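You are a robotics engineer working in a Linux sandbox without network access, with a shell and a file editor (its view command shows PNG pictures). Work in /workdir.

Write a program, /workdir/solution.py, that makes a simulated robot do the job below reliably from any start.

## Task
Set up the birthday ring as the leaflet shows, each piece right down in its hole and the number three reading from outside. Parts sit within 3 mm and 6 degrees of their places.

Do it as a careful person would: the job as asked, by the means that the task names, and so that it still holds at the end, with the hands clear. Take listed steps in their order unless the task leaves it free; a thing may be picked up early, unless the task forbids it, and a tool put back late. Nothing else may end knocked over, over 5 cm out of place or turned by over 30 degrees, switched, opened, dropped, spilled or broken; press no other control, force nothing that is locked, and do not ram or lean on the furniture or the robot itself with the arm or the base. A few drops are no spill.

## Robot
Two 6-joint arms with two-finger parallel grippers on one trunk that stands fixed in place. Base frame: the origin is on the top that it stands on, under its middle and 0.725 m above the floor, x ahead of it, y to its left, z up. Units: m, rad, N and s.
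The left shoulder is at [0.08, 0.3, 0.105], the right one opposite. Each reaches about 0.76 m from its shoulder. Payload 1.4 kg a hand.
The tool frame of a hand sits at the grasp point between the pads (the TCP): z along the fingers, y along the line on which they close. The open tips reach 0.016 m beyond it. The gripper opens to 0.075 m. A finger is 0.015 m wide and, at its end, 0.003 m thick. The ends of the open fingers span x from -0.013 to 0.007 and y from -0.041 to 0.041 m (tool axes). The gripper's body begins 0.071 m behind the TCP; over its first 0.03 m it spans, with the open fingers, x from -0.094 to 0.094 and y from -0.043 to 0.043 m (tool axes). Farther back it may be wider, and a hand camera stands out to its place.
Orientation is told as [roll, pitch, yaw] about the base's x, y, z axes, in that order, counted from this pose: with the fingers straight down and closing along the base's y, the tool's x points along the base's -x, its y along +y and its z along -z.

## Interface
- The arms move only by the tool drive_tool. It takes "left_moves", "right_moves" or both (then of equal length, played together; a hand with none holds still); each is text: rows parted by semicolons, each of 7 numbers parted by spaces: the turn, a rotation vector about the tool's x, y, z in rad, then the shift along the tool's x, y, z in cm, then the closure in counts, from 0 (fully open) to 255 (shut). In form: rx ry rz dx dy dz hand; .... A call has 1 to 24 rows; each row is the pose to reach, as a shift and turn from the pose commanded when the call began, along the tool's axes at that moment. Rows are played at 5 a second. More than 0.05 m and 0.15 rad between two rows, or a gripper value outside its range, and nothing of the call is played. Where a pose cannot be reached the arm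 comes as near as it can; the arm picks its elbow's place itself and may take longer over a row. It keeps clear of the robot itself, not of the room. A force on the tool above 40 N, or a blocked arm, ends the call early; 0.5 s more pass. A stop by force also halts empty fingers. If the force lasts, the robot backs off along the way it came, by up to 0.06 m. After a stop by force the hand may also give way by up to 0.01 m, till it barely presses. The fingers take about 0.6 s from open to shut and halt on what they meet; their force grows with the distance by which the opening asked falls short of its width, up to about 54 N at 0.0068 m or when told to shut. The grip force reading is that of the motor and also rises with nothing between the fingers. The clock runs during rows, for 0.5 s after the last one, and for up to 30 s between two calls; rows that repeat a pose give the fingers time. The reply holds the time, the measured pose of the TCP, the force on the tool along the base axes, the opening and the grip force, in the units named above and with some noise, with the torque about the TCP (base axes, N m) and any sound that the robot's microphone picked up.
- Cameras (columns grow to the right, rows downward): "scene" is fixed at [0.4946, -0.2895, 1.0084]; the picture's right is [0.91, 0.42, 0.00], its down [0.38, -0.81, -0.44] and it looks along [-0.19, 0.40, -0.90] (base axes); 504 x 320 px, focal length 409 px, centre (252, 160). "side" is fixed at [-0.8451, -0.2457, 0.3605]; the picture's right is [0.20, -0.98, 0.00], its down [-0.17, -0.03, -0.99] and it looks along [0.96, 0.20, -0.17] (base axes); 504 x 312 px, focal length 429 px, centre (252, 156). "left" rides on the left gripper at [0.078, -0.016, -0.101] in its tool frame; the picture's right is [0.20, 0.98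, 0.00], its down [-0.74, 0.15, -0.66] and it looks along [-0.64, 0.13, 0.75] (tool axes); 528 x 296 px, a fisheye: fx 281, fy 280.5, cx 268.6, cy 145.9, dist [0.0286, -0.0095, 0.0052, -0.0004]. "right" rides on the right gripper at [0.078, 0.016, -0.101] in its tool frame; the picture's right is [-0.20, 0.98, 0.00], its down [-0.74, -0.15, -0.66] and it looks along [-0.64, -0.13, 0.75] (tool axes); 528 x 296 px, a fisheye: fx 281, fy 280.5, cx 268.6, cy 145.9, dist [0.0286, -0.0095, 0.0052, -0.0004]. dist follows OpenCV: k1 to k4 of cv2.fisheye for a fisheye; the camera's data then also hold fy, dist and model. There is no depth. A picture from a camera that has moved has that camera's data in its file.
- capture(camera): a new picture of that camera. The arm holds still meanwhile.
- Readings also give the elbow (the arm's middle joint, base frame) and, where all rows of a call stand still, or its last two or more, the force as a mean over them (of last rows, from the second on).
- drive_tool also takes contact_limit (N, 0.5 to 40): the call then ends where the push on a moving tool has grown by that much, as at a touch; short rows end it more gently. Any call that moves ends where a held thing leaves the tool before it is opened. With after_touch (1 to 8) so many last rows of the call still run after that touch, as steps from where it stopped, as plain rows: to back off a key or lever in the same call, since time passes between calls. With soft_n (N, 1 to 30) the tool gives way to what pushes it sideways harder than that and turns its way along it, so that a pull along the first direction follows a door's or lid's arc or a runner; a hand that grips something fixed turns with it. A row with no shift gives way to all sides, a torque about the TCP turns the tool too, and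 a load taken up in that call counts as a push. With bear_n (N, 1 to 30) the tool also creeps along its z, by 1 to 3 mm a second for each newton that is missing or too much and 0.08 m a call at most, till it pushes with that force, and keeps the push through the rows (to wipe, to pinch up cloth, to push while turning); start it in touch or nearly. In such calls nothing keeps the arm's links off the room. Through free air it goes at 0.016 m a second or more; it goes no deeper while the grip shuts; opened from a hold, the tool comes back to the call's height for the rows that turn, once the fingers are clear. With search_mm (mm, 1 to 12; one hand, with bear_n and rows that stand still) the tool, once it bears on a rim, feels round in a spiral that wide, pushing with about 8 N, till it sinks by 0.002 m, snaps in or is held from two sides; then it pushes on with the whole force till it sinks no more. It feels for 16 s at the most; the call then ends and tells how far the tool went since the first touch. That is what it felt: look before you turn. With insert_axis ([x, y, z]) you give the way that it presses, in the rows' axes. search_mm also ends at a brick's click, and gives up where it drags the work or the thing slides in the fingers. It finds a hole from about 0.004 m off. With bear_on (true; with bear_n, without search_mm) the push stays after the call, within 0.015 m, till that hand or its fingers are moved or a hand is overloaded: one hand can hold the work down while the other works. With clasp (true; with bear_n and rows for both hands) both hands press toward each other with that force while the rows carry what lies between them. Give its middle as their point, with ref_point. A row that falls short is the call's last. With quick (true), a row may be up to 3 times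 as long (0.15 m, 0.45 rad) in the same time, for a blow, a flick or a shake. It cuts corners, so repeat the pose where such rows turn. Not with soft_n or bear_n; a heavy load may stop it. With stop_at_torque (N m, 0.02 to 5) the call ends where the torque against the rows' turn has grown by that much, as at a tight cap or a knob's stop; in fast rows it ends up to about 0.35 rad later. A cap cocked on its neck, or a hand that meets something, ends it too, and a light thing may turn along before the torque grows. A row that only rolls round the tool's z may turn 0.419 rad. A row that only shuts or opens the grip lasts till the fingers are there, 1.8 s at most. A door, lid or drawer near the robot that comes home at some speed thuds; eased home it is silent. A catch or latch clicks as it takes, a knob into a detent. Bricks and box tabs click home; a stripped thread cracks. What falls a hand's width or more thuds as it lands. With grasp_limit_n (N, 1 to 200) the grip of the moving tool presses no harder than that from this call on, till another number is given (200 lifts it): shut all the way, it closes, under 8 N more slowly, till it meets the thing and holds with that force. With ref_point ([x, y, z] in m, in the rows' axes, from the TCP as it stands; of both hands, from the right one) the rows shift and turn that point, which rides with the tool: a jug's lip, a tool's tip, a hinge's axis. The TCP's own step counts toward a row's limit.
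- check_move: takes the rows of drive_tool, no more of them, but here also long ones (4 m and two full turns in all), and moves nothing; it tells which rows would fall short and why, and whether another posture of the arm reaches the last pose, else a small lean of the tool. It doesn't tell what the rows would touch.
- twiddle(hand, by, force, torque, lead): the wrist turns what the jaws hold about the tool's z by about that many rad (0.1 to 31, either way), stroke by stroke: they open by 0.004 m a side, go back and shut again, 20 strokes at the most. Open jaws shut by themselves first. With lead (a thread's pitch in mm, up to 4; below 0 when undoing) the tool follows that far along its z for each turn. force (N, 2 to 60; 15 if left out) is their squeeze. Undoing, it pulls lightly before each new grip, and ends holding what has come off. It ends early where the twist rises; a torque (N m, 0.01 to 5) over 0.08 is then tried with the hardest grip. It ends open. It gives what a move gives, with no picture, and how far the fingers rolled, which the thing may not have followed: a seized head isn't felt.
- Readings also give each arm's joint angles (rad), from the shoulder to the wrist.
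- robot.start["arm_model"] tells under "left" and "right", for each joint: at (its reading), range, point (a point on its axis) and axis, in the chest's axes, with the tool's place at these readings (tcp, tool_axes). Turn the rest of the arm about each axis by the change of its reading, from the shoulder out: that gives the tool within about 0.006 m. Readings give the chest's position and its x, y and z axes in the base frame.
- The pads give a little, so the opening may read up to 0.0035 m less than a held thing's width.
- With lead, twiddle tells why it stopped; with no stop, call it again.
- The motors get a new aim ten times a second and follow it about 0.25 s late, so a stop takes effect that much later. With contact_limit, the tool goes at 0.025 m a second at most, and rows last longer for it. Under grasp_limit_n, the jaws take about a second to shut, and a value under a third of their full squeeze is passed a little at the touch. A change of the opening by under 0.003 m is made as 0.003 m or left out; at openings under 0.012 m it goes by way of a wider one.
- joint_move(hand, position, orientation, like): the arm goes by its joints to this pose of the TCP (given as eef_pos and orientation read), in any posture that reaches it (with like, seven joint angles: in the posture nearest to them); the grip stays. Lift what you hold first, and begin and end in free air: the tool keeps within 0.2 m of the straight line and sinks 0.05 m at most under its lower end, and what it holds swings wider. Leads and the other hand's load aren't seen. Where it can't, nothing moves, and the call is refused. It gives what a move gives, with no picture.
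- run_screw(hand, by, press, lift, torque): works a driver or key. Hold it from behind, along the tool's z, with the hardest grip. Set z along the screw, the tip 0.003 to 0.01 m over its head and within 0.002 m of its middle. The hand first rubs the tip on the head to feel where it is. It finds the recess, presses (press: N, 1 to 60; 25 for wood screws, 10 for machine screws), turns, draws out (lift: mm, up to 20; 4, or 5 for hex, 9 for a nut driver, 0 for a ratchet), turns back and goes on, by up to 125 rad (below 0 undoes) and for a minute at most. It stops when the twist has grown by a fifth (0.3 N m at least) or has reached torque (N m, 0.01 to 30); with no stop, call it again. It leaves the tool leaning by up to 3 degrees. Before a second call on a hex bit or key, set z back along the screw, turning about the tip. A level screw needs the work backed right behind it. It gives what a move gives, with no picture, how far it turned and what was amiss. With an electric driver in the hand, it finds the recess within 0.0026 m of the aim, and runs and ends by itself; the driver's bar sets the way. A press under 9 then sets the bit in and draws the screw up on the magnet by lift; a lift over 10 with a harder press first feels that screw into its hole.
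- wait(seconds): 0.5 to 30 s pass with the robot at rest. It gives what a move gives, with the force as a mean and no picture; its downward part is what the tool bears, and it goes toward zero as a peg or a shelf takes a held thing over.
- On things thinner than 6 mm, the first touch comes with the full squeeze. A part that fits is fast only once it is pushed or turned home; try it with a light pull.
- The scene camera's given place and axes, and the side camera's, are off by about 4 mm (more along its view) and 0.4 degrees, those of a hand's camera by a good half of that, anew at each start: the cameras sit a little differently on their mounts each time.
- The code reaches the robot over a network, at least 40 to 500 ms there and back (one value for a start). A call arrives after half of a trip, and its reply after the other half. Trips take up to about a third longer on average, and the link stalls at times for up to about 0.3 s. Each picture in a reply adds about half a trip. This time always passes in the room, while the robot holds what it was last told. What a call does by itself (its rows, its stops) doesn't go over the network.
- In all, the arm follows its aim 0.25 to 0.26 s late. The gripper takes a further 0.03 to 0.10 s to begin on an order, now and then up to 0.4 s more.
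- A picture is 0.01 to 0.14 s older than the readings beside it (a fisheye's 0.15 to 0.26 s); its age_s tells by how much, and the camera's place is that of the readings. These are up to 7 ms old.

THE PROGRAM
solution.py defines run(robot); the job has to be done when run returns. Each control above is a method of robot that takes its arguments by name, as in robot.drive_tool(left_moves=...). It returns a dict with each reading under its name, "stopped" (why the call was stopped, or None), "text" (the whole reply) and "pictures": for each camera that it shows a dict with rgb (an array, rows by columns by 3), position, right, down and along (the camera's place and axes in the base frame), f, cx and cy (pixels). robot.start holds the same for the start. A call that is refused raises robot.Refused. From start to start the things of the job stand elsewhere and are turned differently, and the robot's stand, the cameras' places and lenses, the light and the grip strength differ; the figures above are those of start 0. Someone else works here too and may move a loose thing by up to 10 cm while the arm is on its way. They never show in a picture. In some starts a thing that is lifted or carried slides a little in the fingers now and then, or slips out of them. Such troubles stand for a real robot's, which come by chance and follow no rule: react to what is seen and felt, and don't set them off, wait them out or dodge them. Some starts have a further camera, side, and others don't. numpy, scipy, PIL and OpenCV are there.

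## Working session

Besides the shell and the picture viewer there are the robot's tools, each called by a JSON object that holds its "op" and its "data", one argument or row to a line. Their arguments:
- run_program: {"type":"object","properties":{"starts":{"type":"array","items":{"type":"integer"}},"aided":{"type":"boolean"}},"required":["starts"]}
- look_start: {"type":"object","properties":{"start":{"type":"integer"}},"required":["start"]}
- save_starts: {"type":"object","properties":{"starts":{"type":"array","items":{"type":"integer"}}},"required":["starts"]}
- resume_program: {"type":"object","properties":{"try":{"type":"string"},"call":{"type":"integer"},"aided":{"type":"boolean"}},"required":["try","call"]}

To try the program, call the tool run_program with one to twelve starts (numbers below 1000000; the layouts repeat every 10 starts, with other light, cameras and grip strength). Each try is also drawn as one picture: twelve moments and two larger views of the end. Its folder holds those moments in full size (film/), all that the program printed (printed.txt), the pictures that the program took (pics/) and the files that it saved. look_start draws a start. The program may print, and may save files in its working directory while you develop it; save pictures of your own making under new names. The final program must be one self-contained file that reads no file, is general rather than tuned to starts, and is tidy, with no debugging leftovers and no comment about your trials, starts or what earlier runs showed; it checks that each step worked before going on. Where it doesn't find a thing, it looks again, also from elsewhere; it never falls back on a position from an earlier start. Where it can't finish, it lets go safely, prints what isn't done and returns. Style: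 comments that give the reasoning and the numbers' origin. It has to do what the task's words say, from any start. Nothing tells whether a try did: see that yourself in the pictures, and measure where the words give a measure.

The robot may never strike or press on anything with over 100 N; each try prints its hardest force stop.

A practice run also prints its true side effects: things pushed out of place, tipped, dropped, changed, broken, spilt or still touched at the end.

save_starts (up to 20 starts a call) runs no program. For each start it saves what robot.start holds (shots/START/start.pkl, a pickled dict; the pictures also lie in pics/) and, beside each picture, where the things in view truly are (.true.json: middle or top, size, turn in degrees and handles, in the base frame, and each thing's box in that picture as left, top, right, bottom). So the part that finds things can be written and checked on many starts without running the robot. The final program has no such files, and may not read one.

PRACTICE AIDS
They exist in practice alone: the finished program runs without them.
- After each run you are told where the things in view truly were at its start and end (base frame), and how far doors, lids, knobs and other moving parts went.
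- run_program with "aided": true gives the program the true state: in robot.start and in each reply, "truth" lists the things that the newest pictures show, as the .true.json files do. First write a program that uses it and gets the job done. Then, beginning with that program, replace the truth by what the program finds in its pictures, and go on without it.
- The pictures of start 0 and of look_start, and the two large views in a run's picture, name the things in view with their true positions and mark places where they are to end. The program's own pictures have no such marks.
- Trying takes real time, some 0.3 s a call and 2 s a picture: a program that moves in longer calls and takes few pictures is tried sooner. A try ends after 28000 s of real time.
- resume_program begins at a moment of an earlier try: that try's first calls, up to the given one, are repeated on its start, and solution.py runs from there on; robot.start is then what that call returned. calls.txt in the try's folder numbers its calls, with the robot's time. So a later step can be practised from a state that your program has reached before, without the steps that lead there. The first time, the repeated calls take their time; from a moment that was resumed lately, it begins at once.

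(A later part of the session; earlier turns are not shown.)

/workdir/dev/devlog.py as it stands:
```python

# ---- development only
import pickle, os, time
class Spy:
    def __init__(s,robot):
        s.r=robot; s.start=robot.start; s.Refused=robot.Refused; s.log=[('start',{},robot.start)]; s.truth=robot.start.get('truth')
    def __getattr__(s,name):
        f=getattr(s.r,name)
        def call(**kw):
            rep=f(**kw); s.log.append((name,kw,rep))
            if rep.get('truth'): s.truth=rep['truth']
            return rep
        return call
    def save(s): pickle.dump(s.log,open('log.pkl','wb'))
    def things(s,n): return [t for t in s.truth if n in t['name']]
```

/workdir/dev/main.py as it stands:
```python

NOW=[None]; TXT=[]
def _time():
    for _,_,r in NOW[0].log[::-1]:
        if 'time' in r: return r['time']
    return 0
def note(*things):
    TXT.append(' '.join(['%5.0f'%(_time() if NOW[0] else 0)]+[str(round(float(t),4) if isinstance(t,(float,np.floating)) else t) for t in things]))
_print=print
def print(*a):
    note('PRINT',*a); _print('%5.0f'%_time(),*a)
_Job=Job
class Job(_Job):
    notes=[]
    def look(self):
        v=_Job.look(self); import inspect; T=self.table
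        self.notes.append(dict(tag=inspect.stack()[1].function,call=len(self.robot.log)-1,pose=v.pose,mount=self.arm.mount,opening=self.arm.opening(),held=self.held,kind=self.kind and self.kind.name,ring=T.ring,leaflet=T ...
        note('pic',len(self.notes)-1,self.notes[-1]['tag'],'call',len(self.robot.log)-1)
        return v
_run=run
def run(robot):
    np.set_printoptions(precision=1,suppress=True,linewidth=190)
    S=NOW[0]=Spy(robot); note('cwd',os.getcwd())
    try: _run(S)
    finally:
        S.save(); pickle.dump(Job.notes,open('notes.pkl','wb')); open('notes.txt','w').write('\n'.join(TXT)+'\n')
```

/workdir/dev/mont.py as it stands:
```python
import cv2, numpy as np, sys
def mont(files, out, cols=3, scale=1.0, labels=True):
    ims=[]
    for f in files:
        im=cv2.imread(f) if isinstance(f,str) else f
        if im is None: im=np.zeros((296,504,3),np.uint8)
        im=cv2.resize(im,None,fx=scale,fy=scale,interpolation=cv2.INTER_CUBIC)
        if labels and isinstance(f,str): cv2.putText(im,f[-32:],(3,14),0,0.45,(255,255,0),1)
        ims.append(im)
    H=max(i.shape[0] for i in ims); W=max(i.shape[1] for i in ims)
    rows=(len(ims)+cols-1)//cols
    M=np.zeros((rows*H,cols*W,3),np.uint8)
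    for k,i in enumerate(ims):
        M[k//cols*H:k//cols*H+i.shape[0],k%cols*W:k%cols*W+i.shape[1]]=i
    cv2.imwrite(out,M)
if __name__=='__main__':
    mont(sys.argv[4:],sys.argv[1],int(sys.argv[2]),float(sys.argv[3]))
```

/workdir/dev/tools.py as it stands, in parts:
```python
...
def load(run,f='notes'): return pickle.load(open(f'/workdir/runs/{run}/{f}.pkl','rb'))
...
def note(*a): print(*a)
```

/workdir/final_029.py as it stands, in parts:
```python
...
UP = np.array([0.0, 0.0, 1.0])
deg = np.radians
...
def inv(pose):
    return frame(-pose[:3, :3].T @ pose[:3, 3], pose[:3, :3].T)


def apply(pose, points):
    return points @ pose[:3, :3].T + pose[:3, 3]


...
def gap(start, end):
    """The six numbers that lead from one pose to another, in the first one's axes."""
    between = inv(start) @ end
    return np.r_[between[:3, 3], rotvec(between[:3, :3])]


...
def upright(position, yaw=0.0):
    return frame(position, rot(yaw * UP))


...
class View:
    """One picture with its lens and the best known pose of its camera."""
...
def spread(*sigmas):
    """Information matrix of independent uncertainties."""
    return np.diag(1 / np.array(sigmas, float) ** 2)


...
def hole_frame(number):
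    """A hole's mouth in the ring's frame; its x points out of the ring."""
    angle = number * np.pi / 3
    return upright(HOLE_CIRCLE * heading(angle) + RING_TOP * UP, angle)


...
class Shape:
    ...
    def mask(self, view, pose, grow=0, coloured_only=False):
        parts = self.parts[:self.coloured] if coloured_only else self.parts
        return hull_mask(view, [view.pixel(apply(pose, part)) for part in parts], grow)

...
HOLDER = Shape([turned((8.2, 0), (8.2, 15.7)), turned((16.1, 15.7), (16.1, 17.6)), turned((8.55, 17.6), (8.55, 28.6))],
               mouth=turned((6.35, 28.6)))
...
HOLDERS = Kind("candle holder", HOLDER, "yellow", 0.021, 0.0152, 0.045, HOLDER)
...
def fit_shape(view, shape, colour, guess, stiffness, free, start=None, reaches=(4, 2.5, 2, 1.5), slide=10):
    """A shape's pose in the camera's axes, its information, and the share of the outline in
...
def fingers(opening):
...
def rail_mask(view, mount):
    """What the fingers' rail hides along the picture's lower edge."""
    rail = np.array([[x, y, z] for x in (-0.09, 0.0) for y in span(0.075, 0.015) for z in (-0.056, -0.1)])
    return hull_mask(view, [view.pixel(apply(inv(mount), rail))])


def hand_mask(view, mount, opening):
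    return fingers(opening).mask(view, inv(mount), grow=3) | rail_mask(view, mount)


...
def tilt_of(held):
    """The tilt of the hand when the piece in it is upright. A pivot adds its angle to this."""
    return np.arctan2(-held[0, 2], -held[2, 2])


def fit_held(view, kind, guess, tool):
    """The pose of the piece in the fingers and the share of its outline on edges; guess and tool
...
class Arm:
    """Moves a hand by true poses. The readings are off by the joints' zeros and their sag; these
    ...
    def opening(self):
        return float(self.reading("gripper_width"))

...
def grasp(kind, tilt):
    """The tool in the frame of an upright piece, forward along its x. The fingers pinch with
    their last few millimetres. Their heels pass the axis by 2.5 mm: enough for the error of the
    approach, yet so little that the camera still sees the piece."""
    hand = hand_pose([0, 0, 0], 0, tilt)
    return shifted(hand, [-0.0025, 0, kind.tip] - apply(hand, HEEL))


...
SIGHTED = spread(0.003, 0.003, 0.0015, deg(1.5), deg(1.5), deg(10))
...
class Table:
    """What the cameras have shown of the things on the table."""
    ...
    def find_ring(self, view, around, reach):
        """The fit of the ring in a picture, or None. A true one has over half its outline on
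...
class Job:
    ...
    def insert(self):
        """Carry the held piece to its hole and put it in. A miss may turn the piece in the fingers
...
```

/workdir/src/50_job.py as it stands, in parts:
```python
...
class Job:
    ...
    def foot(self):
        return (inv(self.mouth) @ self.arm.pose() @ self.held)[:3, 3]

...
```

View /workdir/runs/029_start206/film.png

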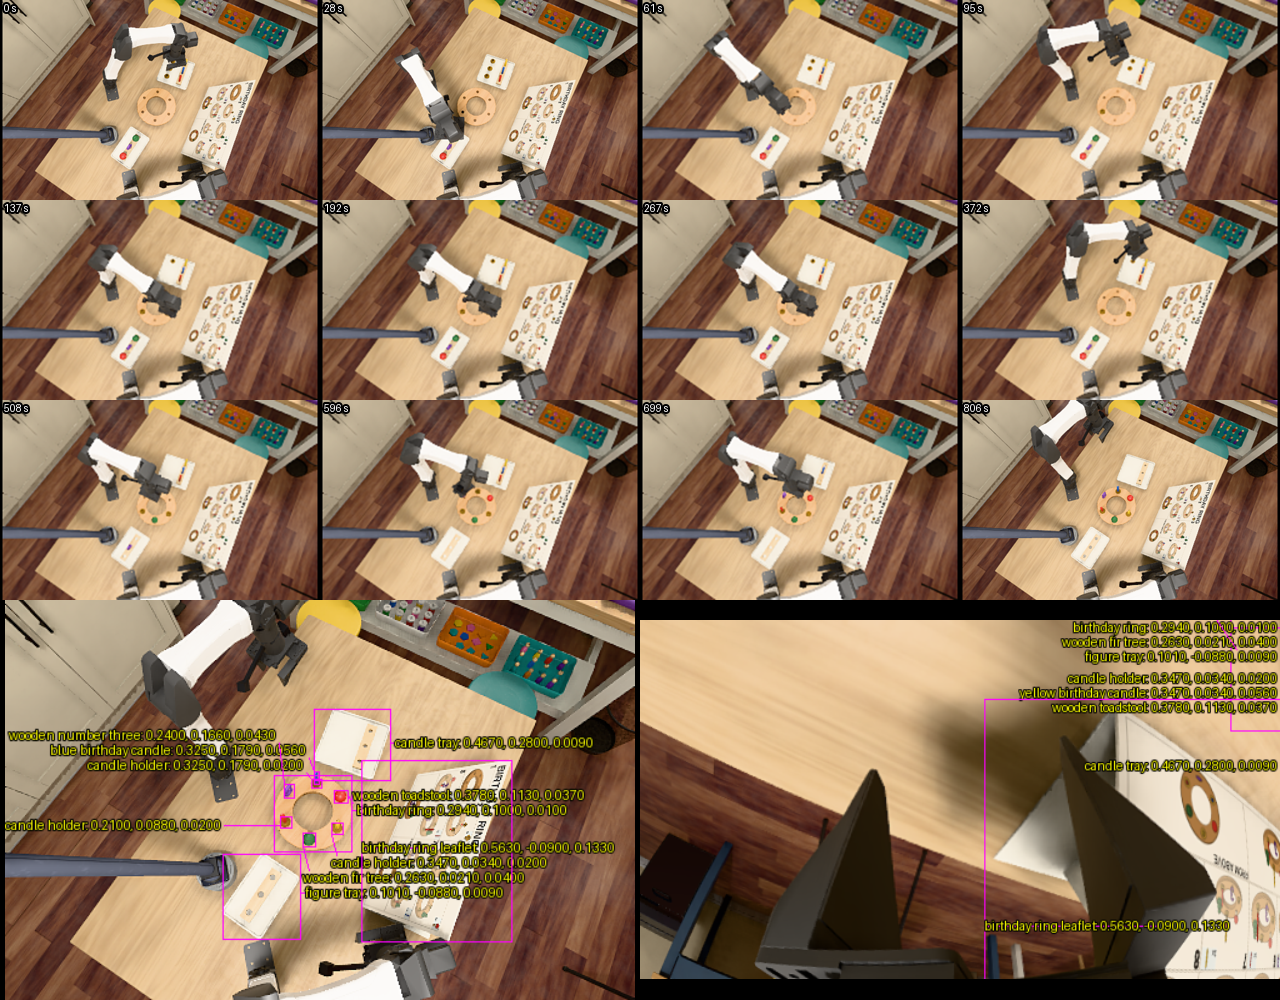

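```bash
cd /workdir && ls runs/029_start206 && cat runs/029_start206/printed.txt | cut -c1-300 && head -12 runs/029_start206/calls.txt | cut -c1-220; for s in 200 201 202 203 204 205 206 207 214 216; do echo $s $(ls runs/029_start$s/pics | grep -c png) $(grep -c capture runs/029_start$s/calls.txt); done
```

```text
calls.txt
film
film.png
pics
printed.txt
solution.py
The birthday ring is set up.
1 0.1 s capture
2 3.7 s drive_tool
3 5.1 s drive_tool
4 5.2 s capture
5 7.8 s drive_tool
6 9.2 s drive_tool
7 9.2 s capture
8 14.8 s drive_tool
9 16.1 s drive_tool
10 17.5 s drive_tool
11 17.6 s capture
12 21.3 s drive_tool
200 94 90
201 96 92
202 99 95
203 104 100
204 105 101
205 101 97
206 120 116
207 98 94
214 113 109
216 99 95
```

```bash
cd /workdir && awk '$2>100 && $2<380' runs/029_start206/calls.txt | awk '{ if ($4=="capture") printf "\n%s %s capture: ", $1,$2; else printf "%s ", $2}'; echo; ls runs/029_start206/pics | grep png | sed -n 18,52p | tr '\n' ' '
```

```text
100.8 102.0 103.2 
80 103.4 capture: 105.0 106.2 
83 106.2 capture: 107.6 108.8 110.2 111.5 115.3 116.7 
90 116.8 capture: 119.4 121.5 122.5 123.8 
95 123.9 capture: 126.2 127.3 
98 127.4 capture: 128.2 129.0 129.7 130.5 131.2 132.0 133.4 136.5 139.5 140.6 142.0 143.3 144.7 146.6 148.0 
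114 148.0 capture: 150.8 153.0 154.0 155.3 
119 155.4 capture: 157.7 158.9 
122 158.9 capture: 159.8 160.5 161.3 162.0 162.8 163.6 164.3 165.1 165.9 166.6 168.0 171.1 174.0 175.0 176.2 177.5 178.9 181.2 182.5 
142 182.6 capture: 185.2 187.4 188.3 189.7 
147 189.7 capture: 192.0 193.1 
150 193.2 capture: 194.0 194.8 195.6 196.3 197.1 198.4 201.4 204.4 205.3 206.5 207.9 209.0 211.3 212.6 
165 212.7 capture: 215.5 217.7 218.6 220.0 
170 220.0 capture: 222.5 223.5 
173 223.5 capture: 224.4 225.2 226.0 227.3 230.5 233.6 234.6 237.5 238.5 239.7 241.0 242.4 244.2 245.6 
188 245.7 capture: 248.5 250.7 251.6 253.0 
193 253.0 capture: 255.3 256.5 
196 256.5 capture: 257.3 258.2 259.0 259.8 261.1 264.1 267.1 268.0 269.2 270.4 271.8 274.0 275.4 
210 275.4 capture: 278.3 280.5 281.4 282.8 
215 282.9 capture: 285.2 286.1 
218 286.2 capture: 287.0 287.8 288.5 289.9 292.9 295.9 296.8 298.0 299.4 300.5 302.8 304.1 
231 304.2 capture: 307.1 309.2 310.2 311.6 
236 311.6 capture: 313.9 314.8 
239 314.9 capture: 315.7 316.5 317.2 318.0 319.4 322.5 325.5 326.5 327.6 329.0 330.4 332.8 334.2 
253 334.2 capture: 337.1 339.4 340.4 341.7 
258 341.8 capture: 344.1 345.0 
261 345.1 capture: 345.9 346.6 347.4 348.8 351.8 354.7 357.1 358.1 
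270 358.1 capture: 359.6 361.2 362.7 
274 362.8 capture: 366.0 367.3 
277 367.4 capture: 369.6 371.8 
280 371.8 capture: 373.0 374.2 375.4 
284 375.4 capture: 377.1 378.2 
287 378.3 capture: 379.1 379.9 
049_left.png 055_left.png 059_left.png 079_left.png 084_left.png 087_left.png 091_left.png 096_left.png 100_left.png 108_left.png 114_left.png 117_left.png 136_left.png 142_left.png 145_left.png 168_left.png 173_left.png 177_left.png 193_left.png 199_left.png 202_left.png 219_left.png 225_left.png 228_left.png 243_left.png 249_left.png 252_left.png 266_left.png 271_left.png 275_left.png 290_left.png 295_left.png 298_left.png 308_left.png 312_left.png 
```

```bash
cd /workdir && python3 - <<'E'
import cv2,numpy as np
d='runs/029_start206/pics/'
names=['087','091','096','100','108','114','117','142','145','199','202','298']
ims=[]
for n in names:
    im=cv2.imread(d+n+'_left.png')
    c=im[100:280,170:370]
    c=cv2.resize(c,None,fx=2,fy=2,interpolation=cv2.INTER_CUBIC)
    cv2.putText(c,n,(5,20),0,0.7,(0,0,255),2); ims.append(c)
cv2.imwrite('/tmp/m206.png',np.vstack([np.hstack(ims[i:i+4]) for i in (0,4,8)]))
E
```

```text
(no output)
```

View /tmp/m206.png

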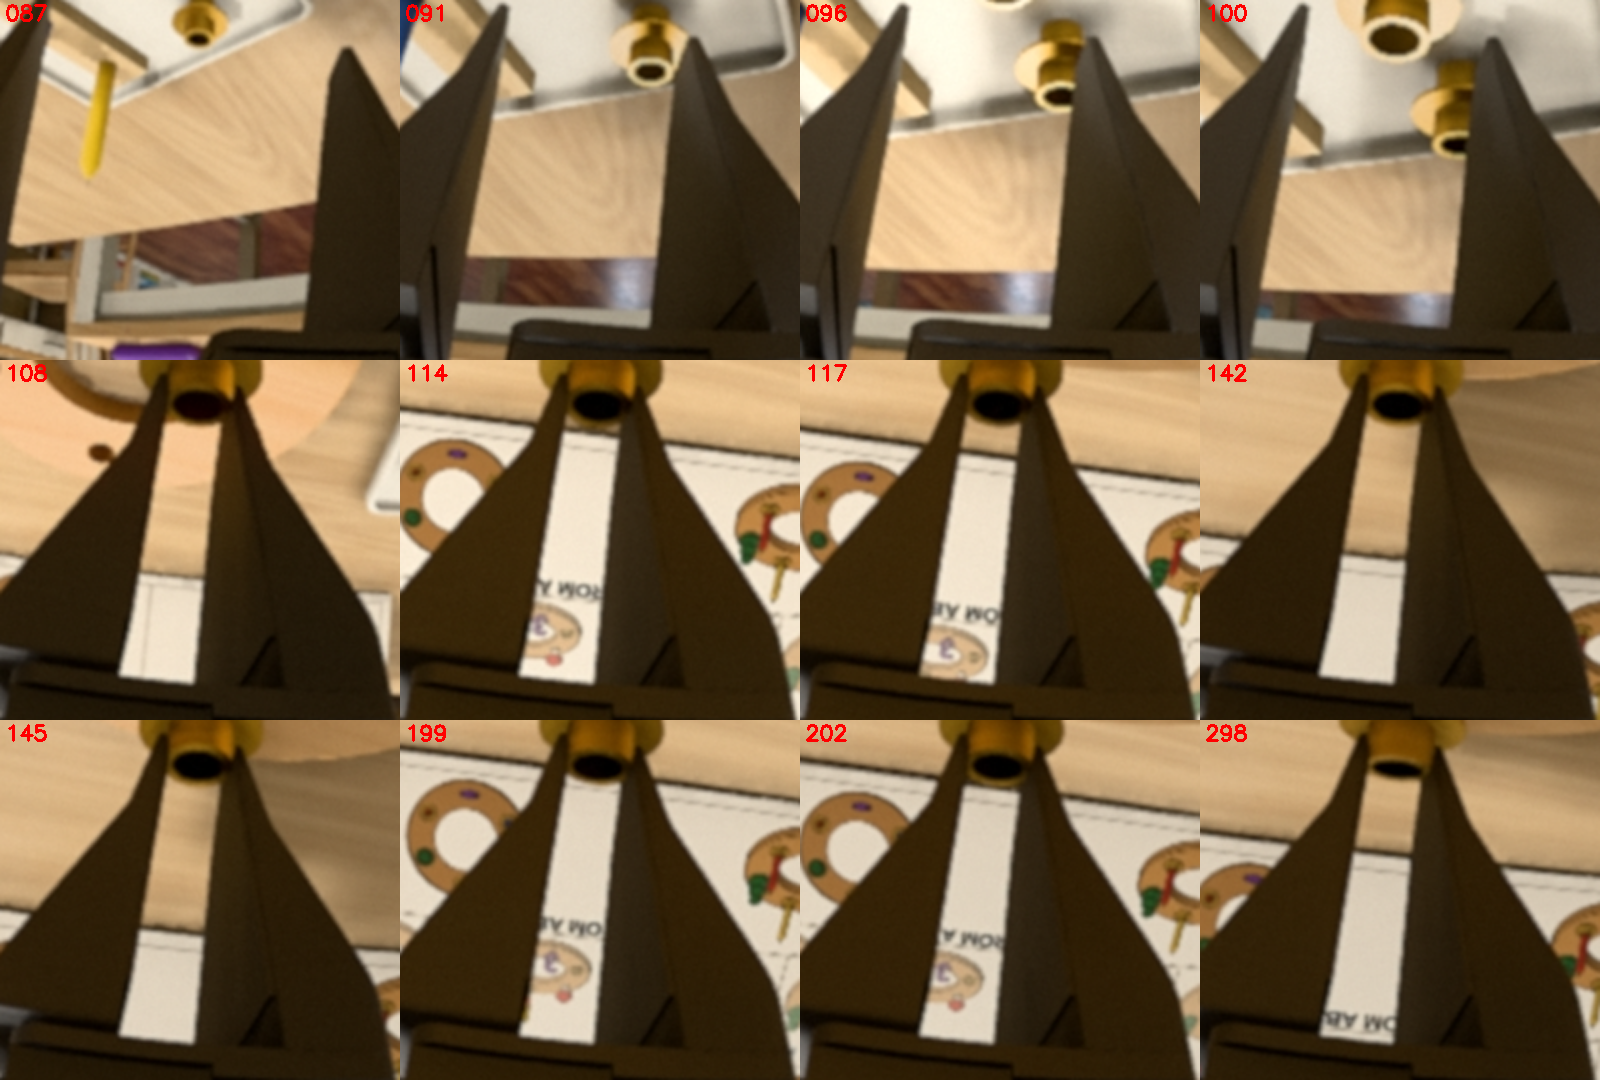

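```bash
cd /workdir && python3 - <<'E'
import cv2,numpy as np
d='runs/029_start206/pics/'
names=['108','114','117','145','177','202','228','252','275','295','298','308']
ims=[]
for n in names:
    im=cv2.imread(d+n+'_left.png')
    c=im[40:145,210:330]
    c=cv2.resize(c,None,fx=3.2,fy=3.2,interpolation=cv2.INTER_CUBIC)
    cv2.putText(c,n,(5,20),0,0.7,(0,0,255),2); ims.append(c)
cv2.imwrite('/tmp/m206.png',np.vstack([np.hstack(ims[i:i+4]) for i in (0,4,8)]))
E
```

```text
(no output)
```

View /tmp/m206.png

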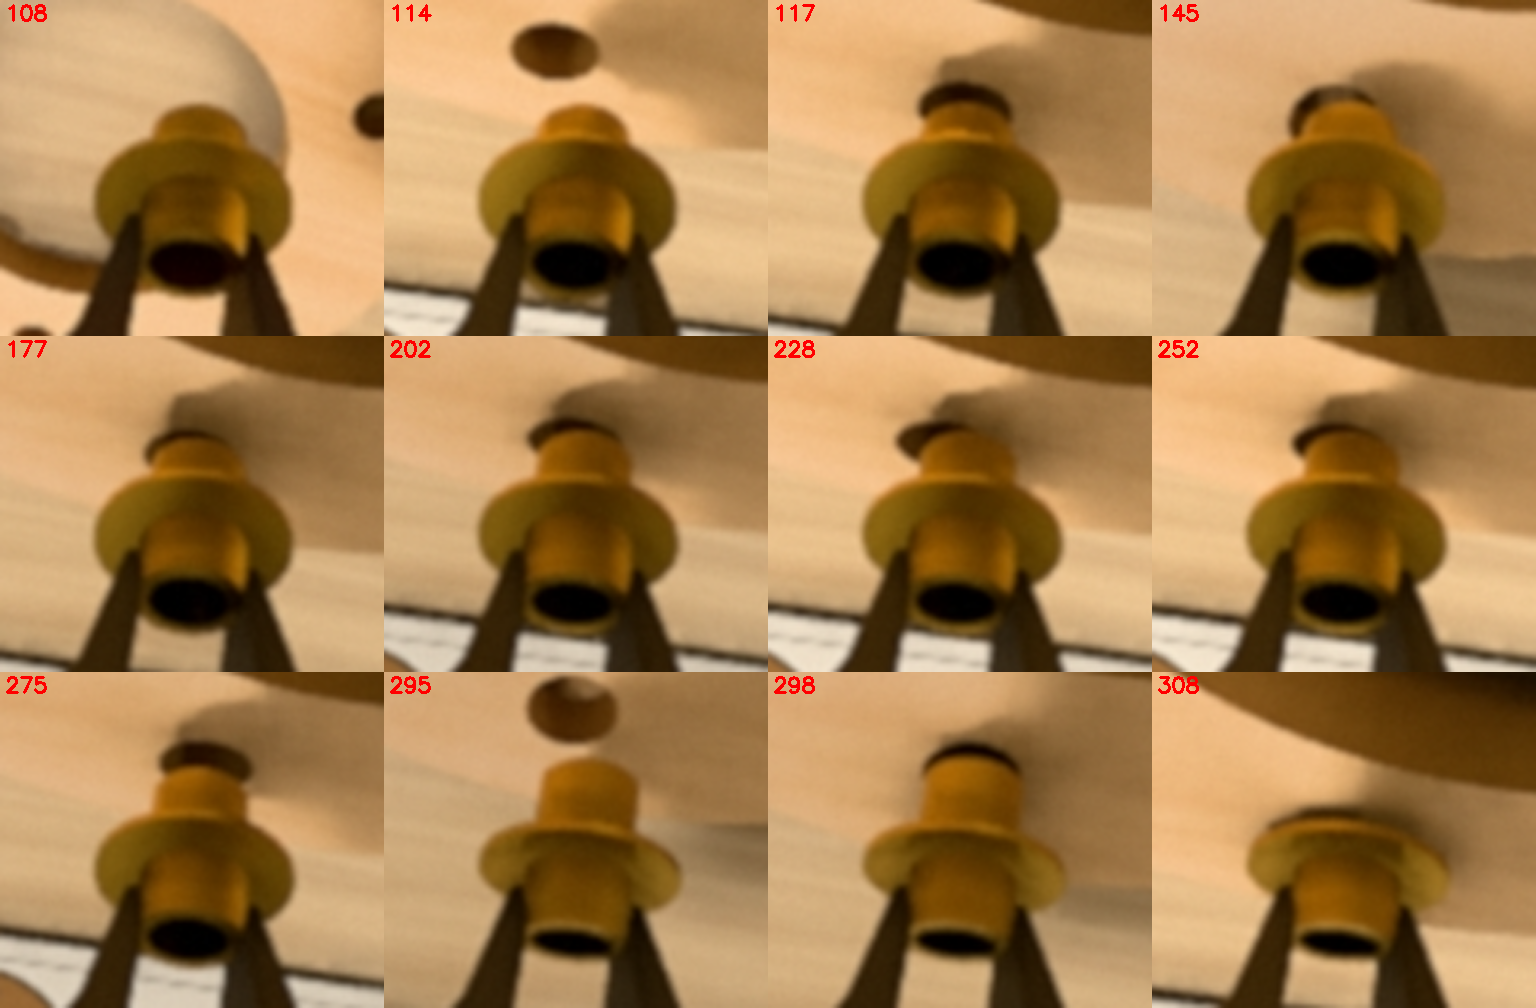

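```bash
cd /workdir && cat dev/tools.py | head -60; cat dev/build.sh; cat runs/029_start206/pics/117_left.json; sed -n 85,100p runs/029_start206/calls.txt
```

```text
import pickle, cv2, numpy as np, sys, glob
sys.path.insert(0,'/workdir/dev')
from mont import mont
for _f in sorted(glob.glob('/workdir/src/*.py')): exec(compile(open(_f).read(),_f,'exec'))
np.set_printoptions(precision=2,suppress=True,linewidth=170)
def bgr(p): return p['rgb'][...,::-1].copy()
def load(run,f='notes'): return pickle.load(open(f'/workdir/runs/{run}/{f}.pkl','rb'))
def big(view,k=3): return cv2.resize(view.rgb[...,::-1],None,fx=k,fy=k,interpolation=cv2.INTER_CUBIC)
def dots(im,uv,k=3,col=(255,255,0),r=0):
    for u in np.asarray(uv).reshape(-1,2):
        if np.all(np.abs(u)<3000): cv2.circle(im,tuple(np.round((u+.5)*k-.5).astype(int).tolist()),r,col,-1)
def text(im,t,y=16): cv2.putText(im,str(t),(4,y),0,.55,(255,255,0),2)
def plot(series,title='',W=330,H=260,xl=None,yl=None,lines=False):
    im=np.full((H,W,3),255,np.uint8); X=np.concatenate([s[0] for s in series]); Y=np.concatenate([s[1] for s in series])
    xl=xl or (X.min(),X.max()+1e-9); yl=yl or (Y.min(),Y.max()+1e-9)
    P=lambda x,y:(int(30+(x-xl[0])/(xl[1]-xl[0])*(W-36)),int(H-18-(y-yl[0])/(yl[1]-yl[0])*(H-38)))
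    def ticks(a,b):
        st=10**np.floor(np.log10((b-a)/2)); st*= 5 if (b-a)/st>12 else 2 if (b-a)/st>6 else 1; return np.arange(np.ceil(a/st),b/st)*st
    for t in ticks(*xl): cv2.line(im,P(t,yl[0]),P(t,yl[1]),(120,)*3 if t==0 else (220,)*3); cv2.putText(im,f'{t:g}',(P(t,0)[0]-6,H-4),0,.35,0)
    for t in ticks(*yl): cv2.line(im,P(xl[0],t),P(xl[1],t),(120,)*3 if t==0 else (220,)*3); cv2.putText(im,f'{t:g}',(0,P(0,t)[1]+3),0,.35,0)
    for s,c in zip(series,[(200,0,0),(0,0,220),(0,150,0),(200,0,200),(0,160,200),(0,0,0)]):
        for k,(x,y) in enumerate(zip(*s)):
            cv2.circle(im,P(x,y),2,c,-1)
            if lines and k: cv2.line(im,P(x,y),P(s[0][k-1],s[1][k-1]),c)
    cv2.putText(im,title,(34,13),0,.45,0); return im
KINDS={k.name:k for k,_ in STEPS}
class Replay:
    def __init__(s,run):
        s.log=load(run,'log'); s.notes=load(run)
    def view(s,i):
        n=s.notes[i]; v=View(s.log[n['call']][2]['pictures'][n['side']]); v.pose=n['pose']; v.past_fingers=v.free=~hand_mask(v,n['mount'],n['opening'])
        if n['held'] is not None: v.free=v.free&~KINDS[n['kind']].shape.mask(v,inv(n['mount'])@n['held'],3)
        return v
    def job(s,i):
        class R: start=s.log[0][2]
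        n=s.notes[i]; J=Job(R); J.arm=J.arms[n['side']=='right']; J.arm.mount=n['mount']; J.table.ring=n['ring']; J.table.leaflet=n.get('leaflet'); J.table.done=[(KINDS[k],h) for k,h in n['done']]
        J.table.loose=[(KINDS[k],p) for k,p in n['loose']]; J.held=n['held']; J.kind=KINDS.get(n['kind']); J.arm.reply=s.log[n['call']-1][2] if 'left_eef_pos' in s.log[n['call']-1][2] else J.arm.reply
        return J
    def show(s,idx,out='v/a.png',cols=3,k=1):
        ims=[]
        for i in idx:
            v=s.view(i); im=big(v,k); text(im,f"{i} {s.notes[i]['tag']}"); ims.append(im)
        mont(ims,out,cols)
def note(*a): print(*a)
cd /workdir; cat src/*.py dev/devlog.py dev/main.py "$@" > solution.py; python3 -c "import solution" && python3 -m pyflakes solution.py 2>/dev/null | grep -v "imported but unused" | head
{"position": [0.2372, 0.0962, 0.119], "right": [0.5083, 0.8472, -0.1543], "down": [0.3625, -0.0481, 0.9307], "along": [0.7812, -0.5291, -0.3315], "f": 281.0, "cx": 268.6, "cy": 145.9, "fy": 280.5, "dist": [0.0286, -0.0095, 0.0052, -0.0004], "model": "fisheye", "age_s": 0.213}85 108.8 s drive_tool
86 110.2 s drive_tool
87 111.5 s drive_tool
88 115.3 s drive_tool
89 116.7 s drive_tool
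90 116.8 s capture
91 119.4 s drive_tool
92 121.5 s drive_tool
93 122.5 s drive_tool
94 123.8 s drive_tool
95 123.9 s capture
96 126.2 s drive_tool
97 127.3 s drive_tool
98 127.4 s capture
99 128.2 s drive_tool
100 129.0 s drive_tool
```

```bash
cd /workdir && cat > solution.py <<'E'
import pickle
def run(robot):
    r=robot.capture(camera="left")
    pickle.dump(dict(start=robot.start,r=r),open('probe.pkl','wb'))
    for t in r['truth']: print(t) if isinstance(t,dict) and ('holder' in str(t) or 'ring' in str(t)) else None
    print(type(r['truth']))
E
```

```text
(no output)
```

{"op": "resume_program", "data": {
  "try": "029_start206",
  "call": 104,
  "aided": true
}}

```text
start 206: the program ran to its end; ended at 132 s after 1 calls; force stops 0; side effects: party holder1 is still touched; picture: runs/030_start206/film.png
truly, at the start (base frame, m): birthday ring middle [0.293, 0.098, 0.01], turned -140.0 degrees; candle holder middle [0.464, 0.347, 0.02], turned -36.0 degrees; red birthday candle middle [0.466, 0.212, 0.051], turned -36.0 degrees; candle holder middle [0.432, 0.303, 0.02], turned -36.0 degrees; yellow birthday candle middle [0.529, 0.3, 0.051], turned -36.0 degrees; candle holder middle [0.401, 0.259, 0.02], turned -36.0 degrees; blue birthday candle middle [0.498, 0.256, 0.051], turned -36.0 degrees; wooden number three middle [0.099, -0.089, 0.043], turned -138.0 degrees; wooden fir tree middle [0.14, -0.051, 0.04], turned -138.0 degrees; wooden toadstool middle [0.06, -0.124, 0.037], turned -138.0 degrees; candle tray middle [0.465, 0.279, 0.009], turned -126.0 degrees; figure tray middle [0.1, -0.087, 0.009], turned -138.0 degrees; birthday ring leaflet middle [0.563, -0.09, 0.133], turned -131.0 degrees
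truly, at the end (base frame, m): birthday ring middle [0.293, 0.098, 0.01], turned -140.0 degrees; candle holder middle [0.464, 0.347, 0.02], turned -36.0 degrees; red birthday candle middle [0.466, 0.212, 0.051], turned -36.0 degrees; candle holder middle [0.344, 0.035, 0.036], turned -101.0 degrees; yellow birthday candle middle [0.529, 0.3, 0.051], turned -36.0 degrees; candle holder middle [0.209, 0.084, 0.02], turned -105.0 degrees; blue birthday candle middle [0.498, 0.256, 0.051], turned -36.0 degrees; wooden number three middle [0.099, -0.089, 0.043], turned -138.0 degrees; wooden fir tree middle [0.14, -0.051, 0.04], turned -138.0 degrees; wooden toadstool middle [0.06, -0.124, 0.037], turned -138.0 degrees; birthday ring leaflet middle [0.563, -0.09, 0.133], turned -131.0 degrees; candle tray middle [0.465, 0.279, 0.009], turned -126.0 degrees; figure tray middle [0.1, -0.087, 0.009], turned -138.0 degrees
{'name': 'birthday ring', 'centre': [0.293, 0.098, 0.01], 'size': [0.224, 0.223, 0.019], 'yaw': -140.0, 'tilt': 0, 'foot_top_z': [0.0, 0.019]}
{'name': 'candle holder', 'centre': [0.464, 0.347, 0.02], 'size': [0.032, 0.032, 0.029], 'yaw': -36.0, 'tilt': 0, 'foot_top_z': [0.005, 0.034]}
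{'name': 'candle holder', 'centre': [0.344, 0.035, 0.036], 'size': [0.032, 0.032, 0.029], 'yaw': -101.0, 'tilt': 12, 'foot_top_z': [0.017, 0.054]}
{'name': 'candle holder', 'centre': [0.209, 0.084, 0.02], 'size': [0.032, 0.032, 0.029], 'yaw': -105.0, 'tilt': 0, 'foot_top_z': [0.005, 0.034]}
{'name': 'birthday ring leaflet', 'centre': [0.563, -0.09, 0.133], 'size': [0.42, 0.193, 0.265], 'yaw': -131.0, 'tilt': 0, 'foot_top_z': [0.0, 0.265]}
<class 'list'>
```

```bash
cd /workdir && cp final_029.py solution.py && cat > /tmp/a206.py <<'E'
import sys; sys.path.insert(0,'/workdir/dev')
from tools import *
import tools, json
P=pickle.load(open('/workdir/runs/030_start206/probe.pkl','rb'))
d='/workdir/runs/029_start206/pics/'
def pic(n):
    j=json.load(open(d+n+'_left.json')); j['rgb']=cv2.imread(d+n+'_left.png')[...,::-1]; return View(j)
class R: start=P['start']
R.start=dict(P['start']); R.start['pictures']=P['r']['pictures']
print(R.start.keys())
arm=Arm(R,'left')
names=sorted(f[-12:-9] for f in glob.glob(d+'*_left.png')); print(names[:24])
v=pic(names[1])
tool,_,share=fit_shape(v,fingers(0.075),"dark",inv(arm.read_mount),spread(*[0.002]*3,*[deg(0.3)]*3),~rail_mask(v,arm.read_mount))
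mount=inv(tool); print(share,gap(arm.read_mount,mount)*1e3)
op=arm.opening(); print('open',op)
# pick picture
v=pic('100'); v.free=~hand_mask(v,mount,0.045)
for tilt in (15,):
    held=inv(grasp(HOLDERS,deg(tilt)))
    local,_,share=fit_shape(v,HOLDER,'yellow',inv(mount)@held,SIGHTED,v.free)
    held=mount@local; held[1,3]-=apply(held,HOLDERS.tip*UP)[1]
    print('pick',share,held[:3,3]*1e3,np.degrees(tilt_of(held)))
for n in '108 114 136 142 168 173 193 199 219 225 243 249 266 271 290 295'.split():
    v=pic(n); v.past_fingers=~hand_mask(v,mount,op)
    local,share=fit_held(v,HOLDERS,inv(mount)@held,inv(mount)); held=mount@local
    print(n,round(share,2),held[:3,3]*1e3,np.degrees(tilt_of(held)),np.degrees(held[1,2]))
    if n=='114': H=held
v=View(P['r']['pictures']['left']); v.past_fingers=~hand_mask(v,mount,op); v.free=v.past_fingers&~HOLDER.mask(v,inv(mount)@H,3)
T=Table([arm]); T.done=[(HOLDERS,1)]; T.ring=upright([0.293,0.098,0],deg(130))
for n,vv in (('114',pic('114')),('117',pic('117')),('probe',v)):
    vv.free=v.free
    fit=T.find_ring(vv,T.ring[:3,3],0.05)
    if not fit: print('none'); continue
    h=T.ring@inv(fit[0])@inv(mount)@H
    print(n,fit[2],'foot',h[:3,3]*1e3,'centre',apply(h,0.0143*UP)*1e3,np.degrees(np.arccos(h[2,2])),'hole',(T.ring@hole_frame(3))[:3,3]*1e3)
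E
python3 /tmp/a206.py | grep -v alt
```

```text
dict_keys(['stopped', 'text', 'time', 'left_eef_pos', 'left_orientation', 'left_ft_force', 'left_wrist_torque', 'left_gripper_width', 'left_finger_force', 'left_joint angles', 'left_elbow', 'right_eef_pos', 'right_orientation', 'right_ft_force', 'right_wrist_torque', 'right_gripper_width', 'right_finger_force', 'right_joint angles', 'right_elbow', "left joints allow a turn about the tool's z of", 'chest position', 'chest axes', 'truth', 'pictures', 'arm_model'])
['000', '005', '008', '013', '017', '021', '026', '030', '034', '038', '040', '049', '055', '059', '079', '084', '087', '091', '096', '100', '108', '114', '117', '136']
0.9462616822429907 [-0.01 -2.5  -1.1  -2.11 -1.93 -3.46]
open 0.015
pick 0.8146067415730337 [ 9.11  0.28 38.45] 14.482341810080396
108 0.84 [ 8.03  0.27 38.08] 14.656093322591026 -0.6382405681461277
114 0.81 [ 7.9   0.26 38.06] 14.390121151882205 -0.5593613654731939
136 0.82 [ 8.37  0.17 37.75] 15.206735555564915 -0.33571937694376663
142 0.82 [ 8.46  0.25 37.83] 15.672297452592716 -0.44438299873821685
168 0.84 [ 8.26  0.15 38.05] 15.335165859097447 -0.2727065034934138
173 0.8 [ 8.18  0.15 37.98] 15.111148780200953 -0.3987313579362424
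193 0.83 [10.57 -0.07 36.36] 19.403159904203775 0.2314436701165031
199 0.83 [10.3  -0.05 37.35] 20.325842418549776 0.2698952264140492
219 0.86 [10.53 -0.06 37.1 ] 20.63411707343121 0.3898343553013862
225 0.8 [10.45 -0.06 37.11] 20.679940288094336 0.27440598359030516
243 0.85 [10.53 -0.05 37.11] 20.669445173971805 0.3824570311788487
249 0.81 [10.51 -0.05 37.06] 20.794564195308542 0.22777367277914973
266 0.86 [10.55 -0.06 37.06] 20.67078210638028 0.3877855330759103
271 0.8 [10.44 -0.04 37.07] 20.566246012628085 0.24485692160920305
290 0.89 [14.93 -0.13 34.59] 32.360186135618484 0.3937687625733427
295 0.9 [15.16 -0.12 34.31] 32.540997788078265 0.3844573192441027
114 0.8954248366013072 foot [352.43  37.56  37.06] centre [350.01  39.55  51.01] 12.653384150404646 hole [347.64  32.89  19.  ]
117 0.9172413793103448 foot [349.91  32.26  23.31] centre [347.62  34.39  37.27] 12.638163445418018 hole [347.64  32.89  19.  ]
probe 0.9097222222222222 foot [347.43  31.54  21.11] centre [345.22  33.69  35.08] 12.48955528646713 hole [347.64  32.89  19.  ]
```

```bash
cd /workdir && cat dev/exp.py; echo ----; cat dev/hook3.py; echo ----; cat dev/main.py; echo ----; cat dev/devlog.py; ls dev; nproc; df -h /workdir | tail -1
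```

```text
import glob,re,sys
for f in sorted(glob.glob(f'runs/{sys.argv[1]}*/notes.txt')):
    print(f); row='';kind=''
    for l in open(f):
        w=l.split(); v=[float(x) for x in re.findall(r'-?\d+\.?\d*(?:e-?\d+)?',l)]
        if len(w)<2: continue
        m=re.match(r'\s*\d+ pick (\D+) ',l)
        if m: kind=m.group(1).split()[-1][:4]
        if w[1]=='ring' and v[0]>40 and max(abs(v[2]),abs(v[3]))>5: row+=' RING %.0f %.0f %.0f'%(v[2],v[3],v[7])
        if w[1]=='held' and abs(v[6])>4: row+=' <piv %.0f>'%v[6]
        if w[1]=='place':
            if row: print(row)
            row='%4d %s t%2.0f/%2.0f'%(v[0],kind,v[-2],v[-1])
        if w[1]=='planted': row+=' PLANT %.1f %.1f %.1f F%.0f'%(*v[1:4],v[6])
        if w[1]=='straightened': row+=' by %.0f: %.1f %.1f %.1f F%.0f'%(*v[1:5],v[7])
        if w[1]=='aim': row+=' A%4.1f %2.0f'%tuple(v[1:3])
        if w[1]=='pressed': row+=' P%4.1f %4.1f %4.1f'%tuple(v[1:4])
        if w[1]=='twisted' and row: row+='|%4.1f %4.1f %5.1f'%tuple(v[1:4])
        if w[1]=='seat' and row and ' S' not in row: row+=' S%.2f %.1f'%(v[1],v[4])
        if w[1] in('PRINT',): row+=' '+l.strip()[10:50]
    print(row)
----

# test: the first one or two tries of every piece are aimed badly
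_J3=Job
class Job(_J3):
    rng=None
    def insert(self):
        self.rng=self.rng or np.random.default_rng(int(self.table.ring[0,3]*1e7))
        if getattr(self,'last',None)!=(self.kind,self.hole): self.bad=1+int(self.rng.random()<0.4)
        self.last=(self.kind,self.hole)
        _J3.insert(self)
    def hover(self,aim):
        if self.bad:
            self.bad-=1
            aim=np.array([[-1.8,0,0],[-1.8,0,0],[5,0,0],[0.8,3,0],[0.8,-3,0]][self.rng.integers(5)])/1000
            note('aim',aim*1e3)
        _J3.hover(self,aim)
----

NOW=[None]; TXT=[]
def _time():
    for _,_,r in NOW[0].log[::-1]:
        if 'time' in r: return r['time']
    return 0
def note(*things):
    TXT.append(' '.join(['%5.0f'%(_time() if NOW[0] else 0)]+[str(round(float(t),4) if isinstance(t,(float,np.floating)) else t) for t in things]))
_print=print
def print(*a):
    note('PRINT',*a); _print('%5.0f'%_time(),*a)
_Job=Job
class Job(_Job):
    notes=[]
    def look(self):
        v=_Job.look(self); import inspect; T=self.table
        self.notes.append(dict(tag=inspect.stack()[1].function,call=len(self.robot.log)-1,pose=v.pose,mount=self.arm.mount,opening=self.arm.opening(),held=self.held,kind=self.kind and self.kind.name,ring=T.ring,leaflet=T.leaflet,done=[(k.name,h) for k,h in T.done],loose=[(k.name,p) for k,p in T.loose],side=self.arm.side))
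        note('pic',len(self.notes)-1,self.notes[-1]['tag'],'call',len(self.robot.log)-1)
        return v
_run=run
def run(robot):
    np.set_printoptions(precision=1,suppress=True,linewidth=190)
    S=NOW[0]=Spy(robot); note('cwd',os.getcwd())
    try: _run(S)
    finally:
        S.save(); pickle.dump(Job.notes,open('notes.pkl','wb')); open('notes.txt','w').write('\n'.join(TXT)+'\n')
----

# ---- development only
import pickle, os, time
class Spy:
    def __init__(s,robot):
        s.r=robot; s.start=robot.start; s.Refused=robot.Refused; s.log=[('start',{},robot.start)]; s.truth=robot.start.get('truth')
    def __getattr__(s,name):
        f=getattr(s.r,name)
        def call(**kw):
            rep=f(**kw); s.log.append((name,kw,rep))
            if rep.get('truth'): s.truth=rep['truth']
            return rep
        return call
    def save(s): pickle.dump(s.log,open('log.pkl','wb'))
    def things(s,n): return [t for t in s.truth if n in t['name']]
a1.py
a2.py
a3.py
build.sh
cam.py
crowd.py
devlog.py
dims.py
e1.py
e2.py
e3.py
e4.py
e5.py
e6.py
e7.py
ed.py
exp.py
f1.py
f2.py
final.py
fit.py
fr.py
held.py
hook1.py
hook2.py
hook3.py
hook4.py
hook5.py
ins.py
lib.py
main.py
mont.py
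ov.py
scan.py
tools.py
truthcal.py
2
/dev/vda        252G  3.8G   78G   5% /
```

```bash
cd /workdir && cat > dev/hook6.py <<'E'

# test: which aims go in
_J6=Job
class Job(_J6):
    rng=None; testing=False
    def insert(self):
        self.rng=self.rng or np.random.default_rng(int(self.table.ring[0,3]*1e7))
        if getattr(self,'last',None)!=(self.kind,self.hole): self.todo=list(self.rng.permutation([-0.4,1.6,2.4,3.2,4.0])[:3])
        self.last=(self.kind,self.hole)
        _J6.insert(self)
    def hover(self,aim):
        self.testing=bool(self.todo)
        aim=np.array([self.todo.pop() if self.todo else self.rng.choice([0.8,1.2]),0,0])/1000
        note('aim',aim*1e3)
        _J6.hover(self,aim)
    def is_down(self):
        self.went=_J6.is_down(self)
        return self.went and not self.testing
    def work_in(self,aim):
        self.went=False; x=self.foot()[0]
        ok=_J6.work_in(self,aim)
        note('result',self.kind.name.replace(' ','_'),aim[0]*1e3,x*1e3,int(self.went))
        return ok
E
sh dev/build.sh dev/hook6.py
```

```text
(no output)
```

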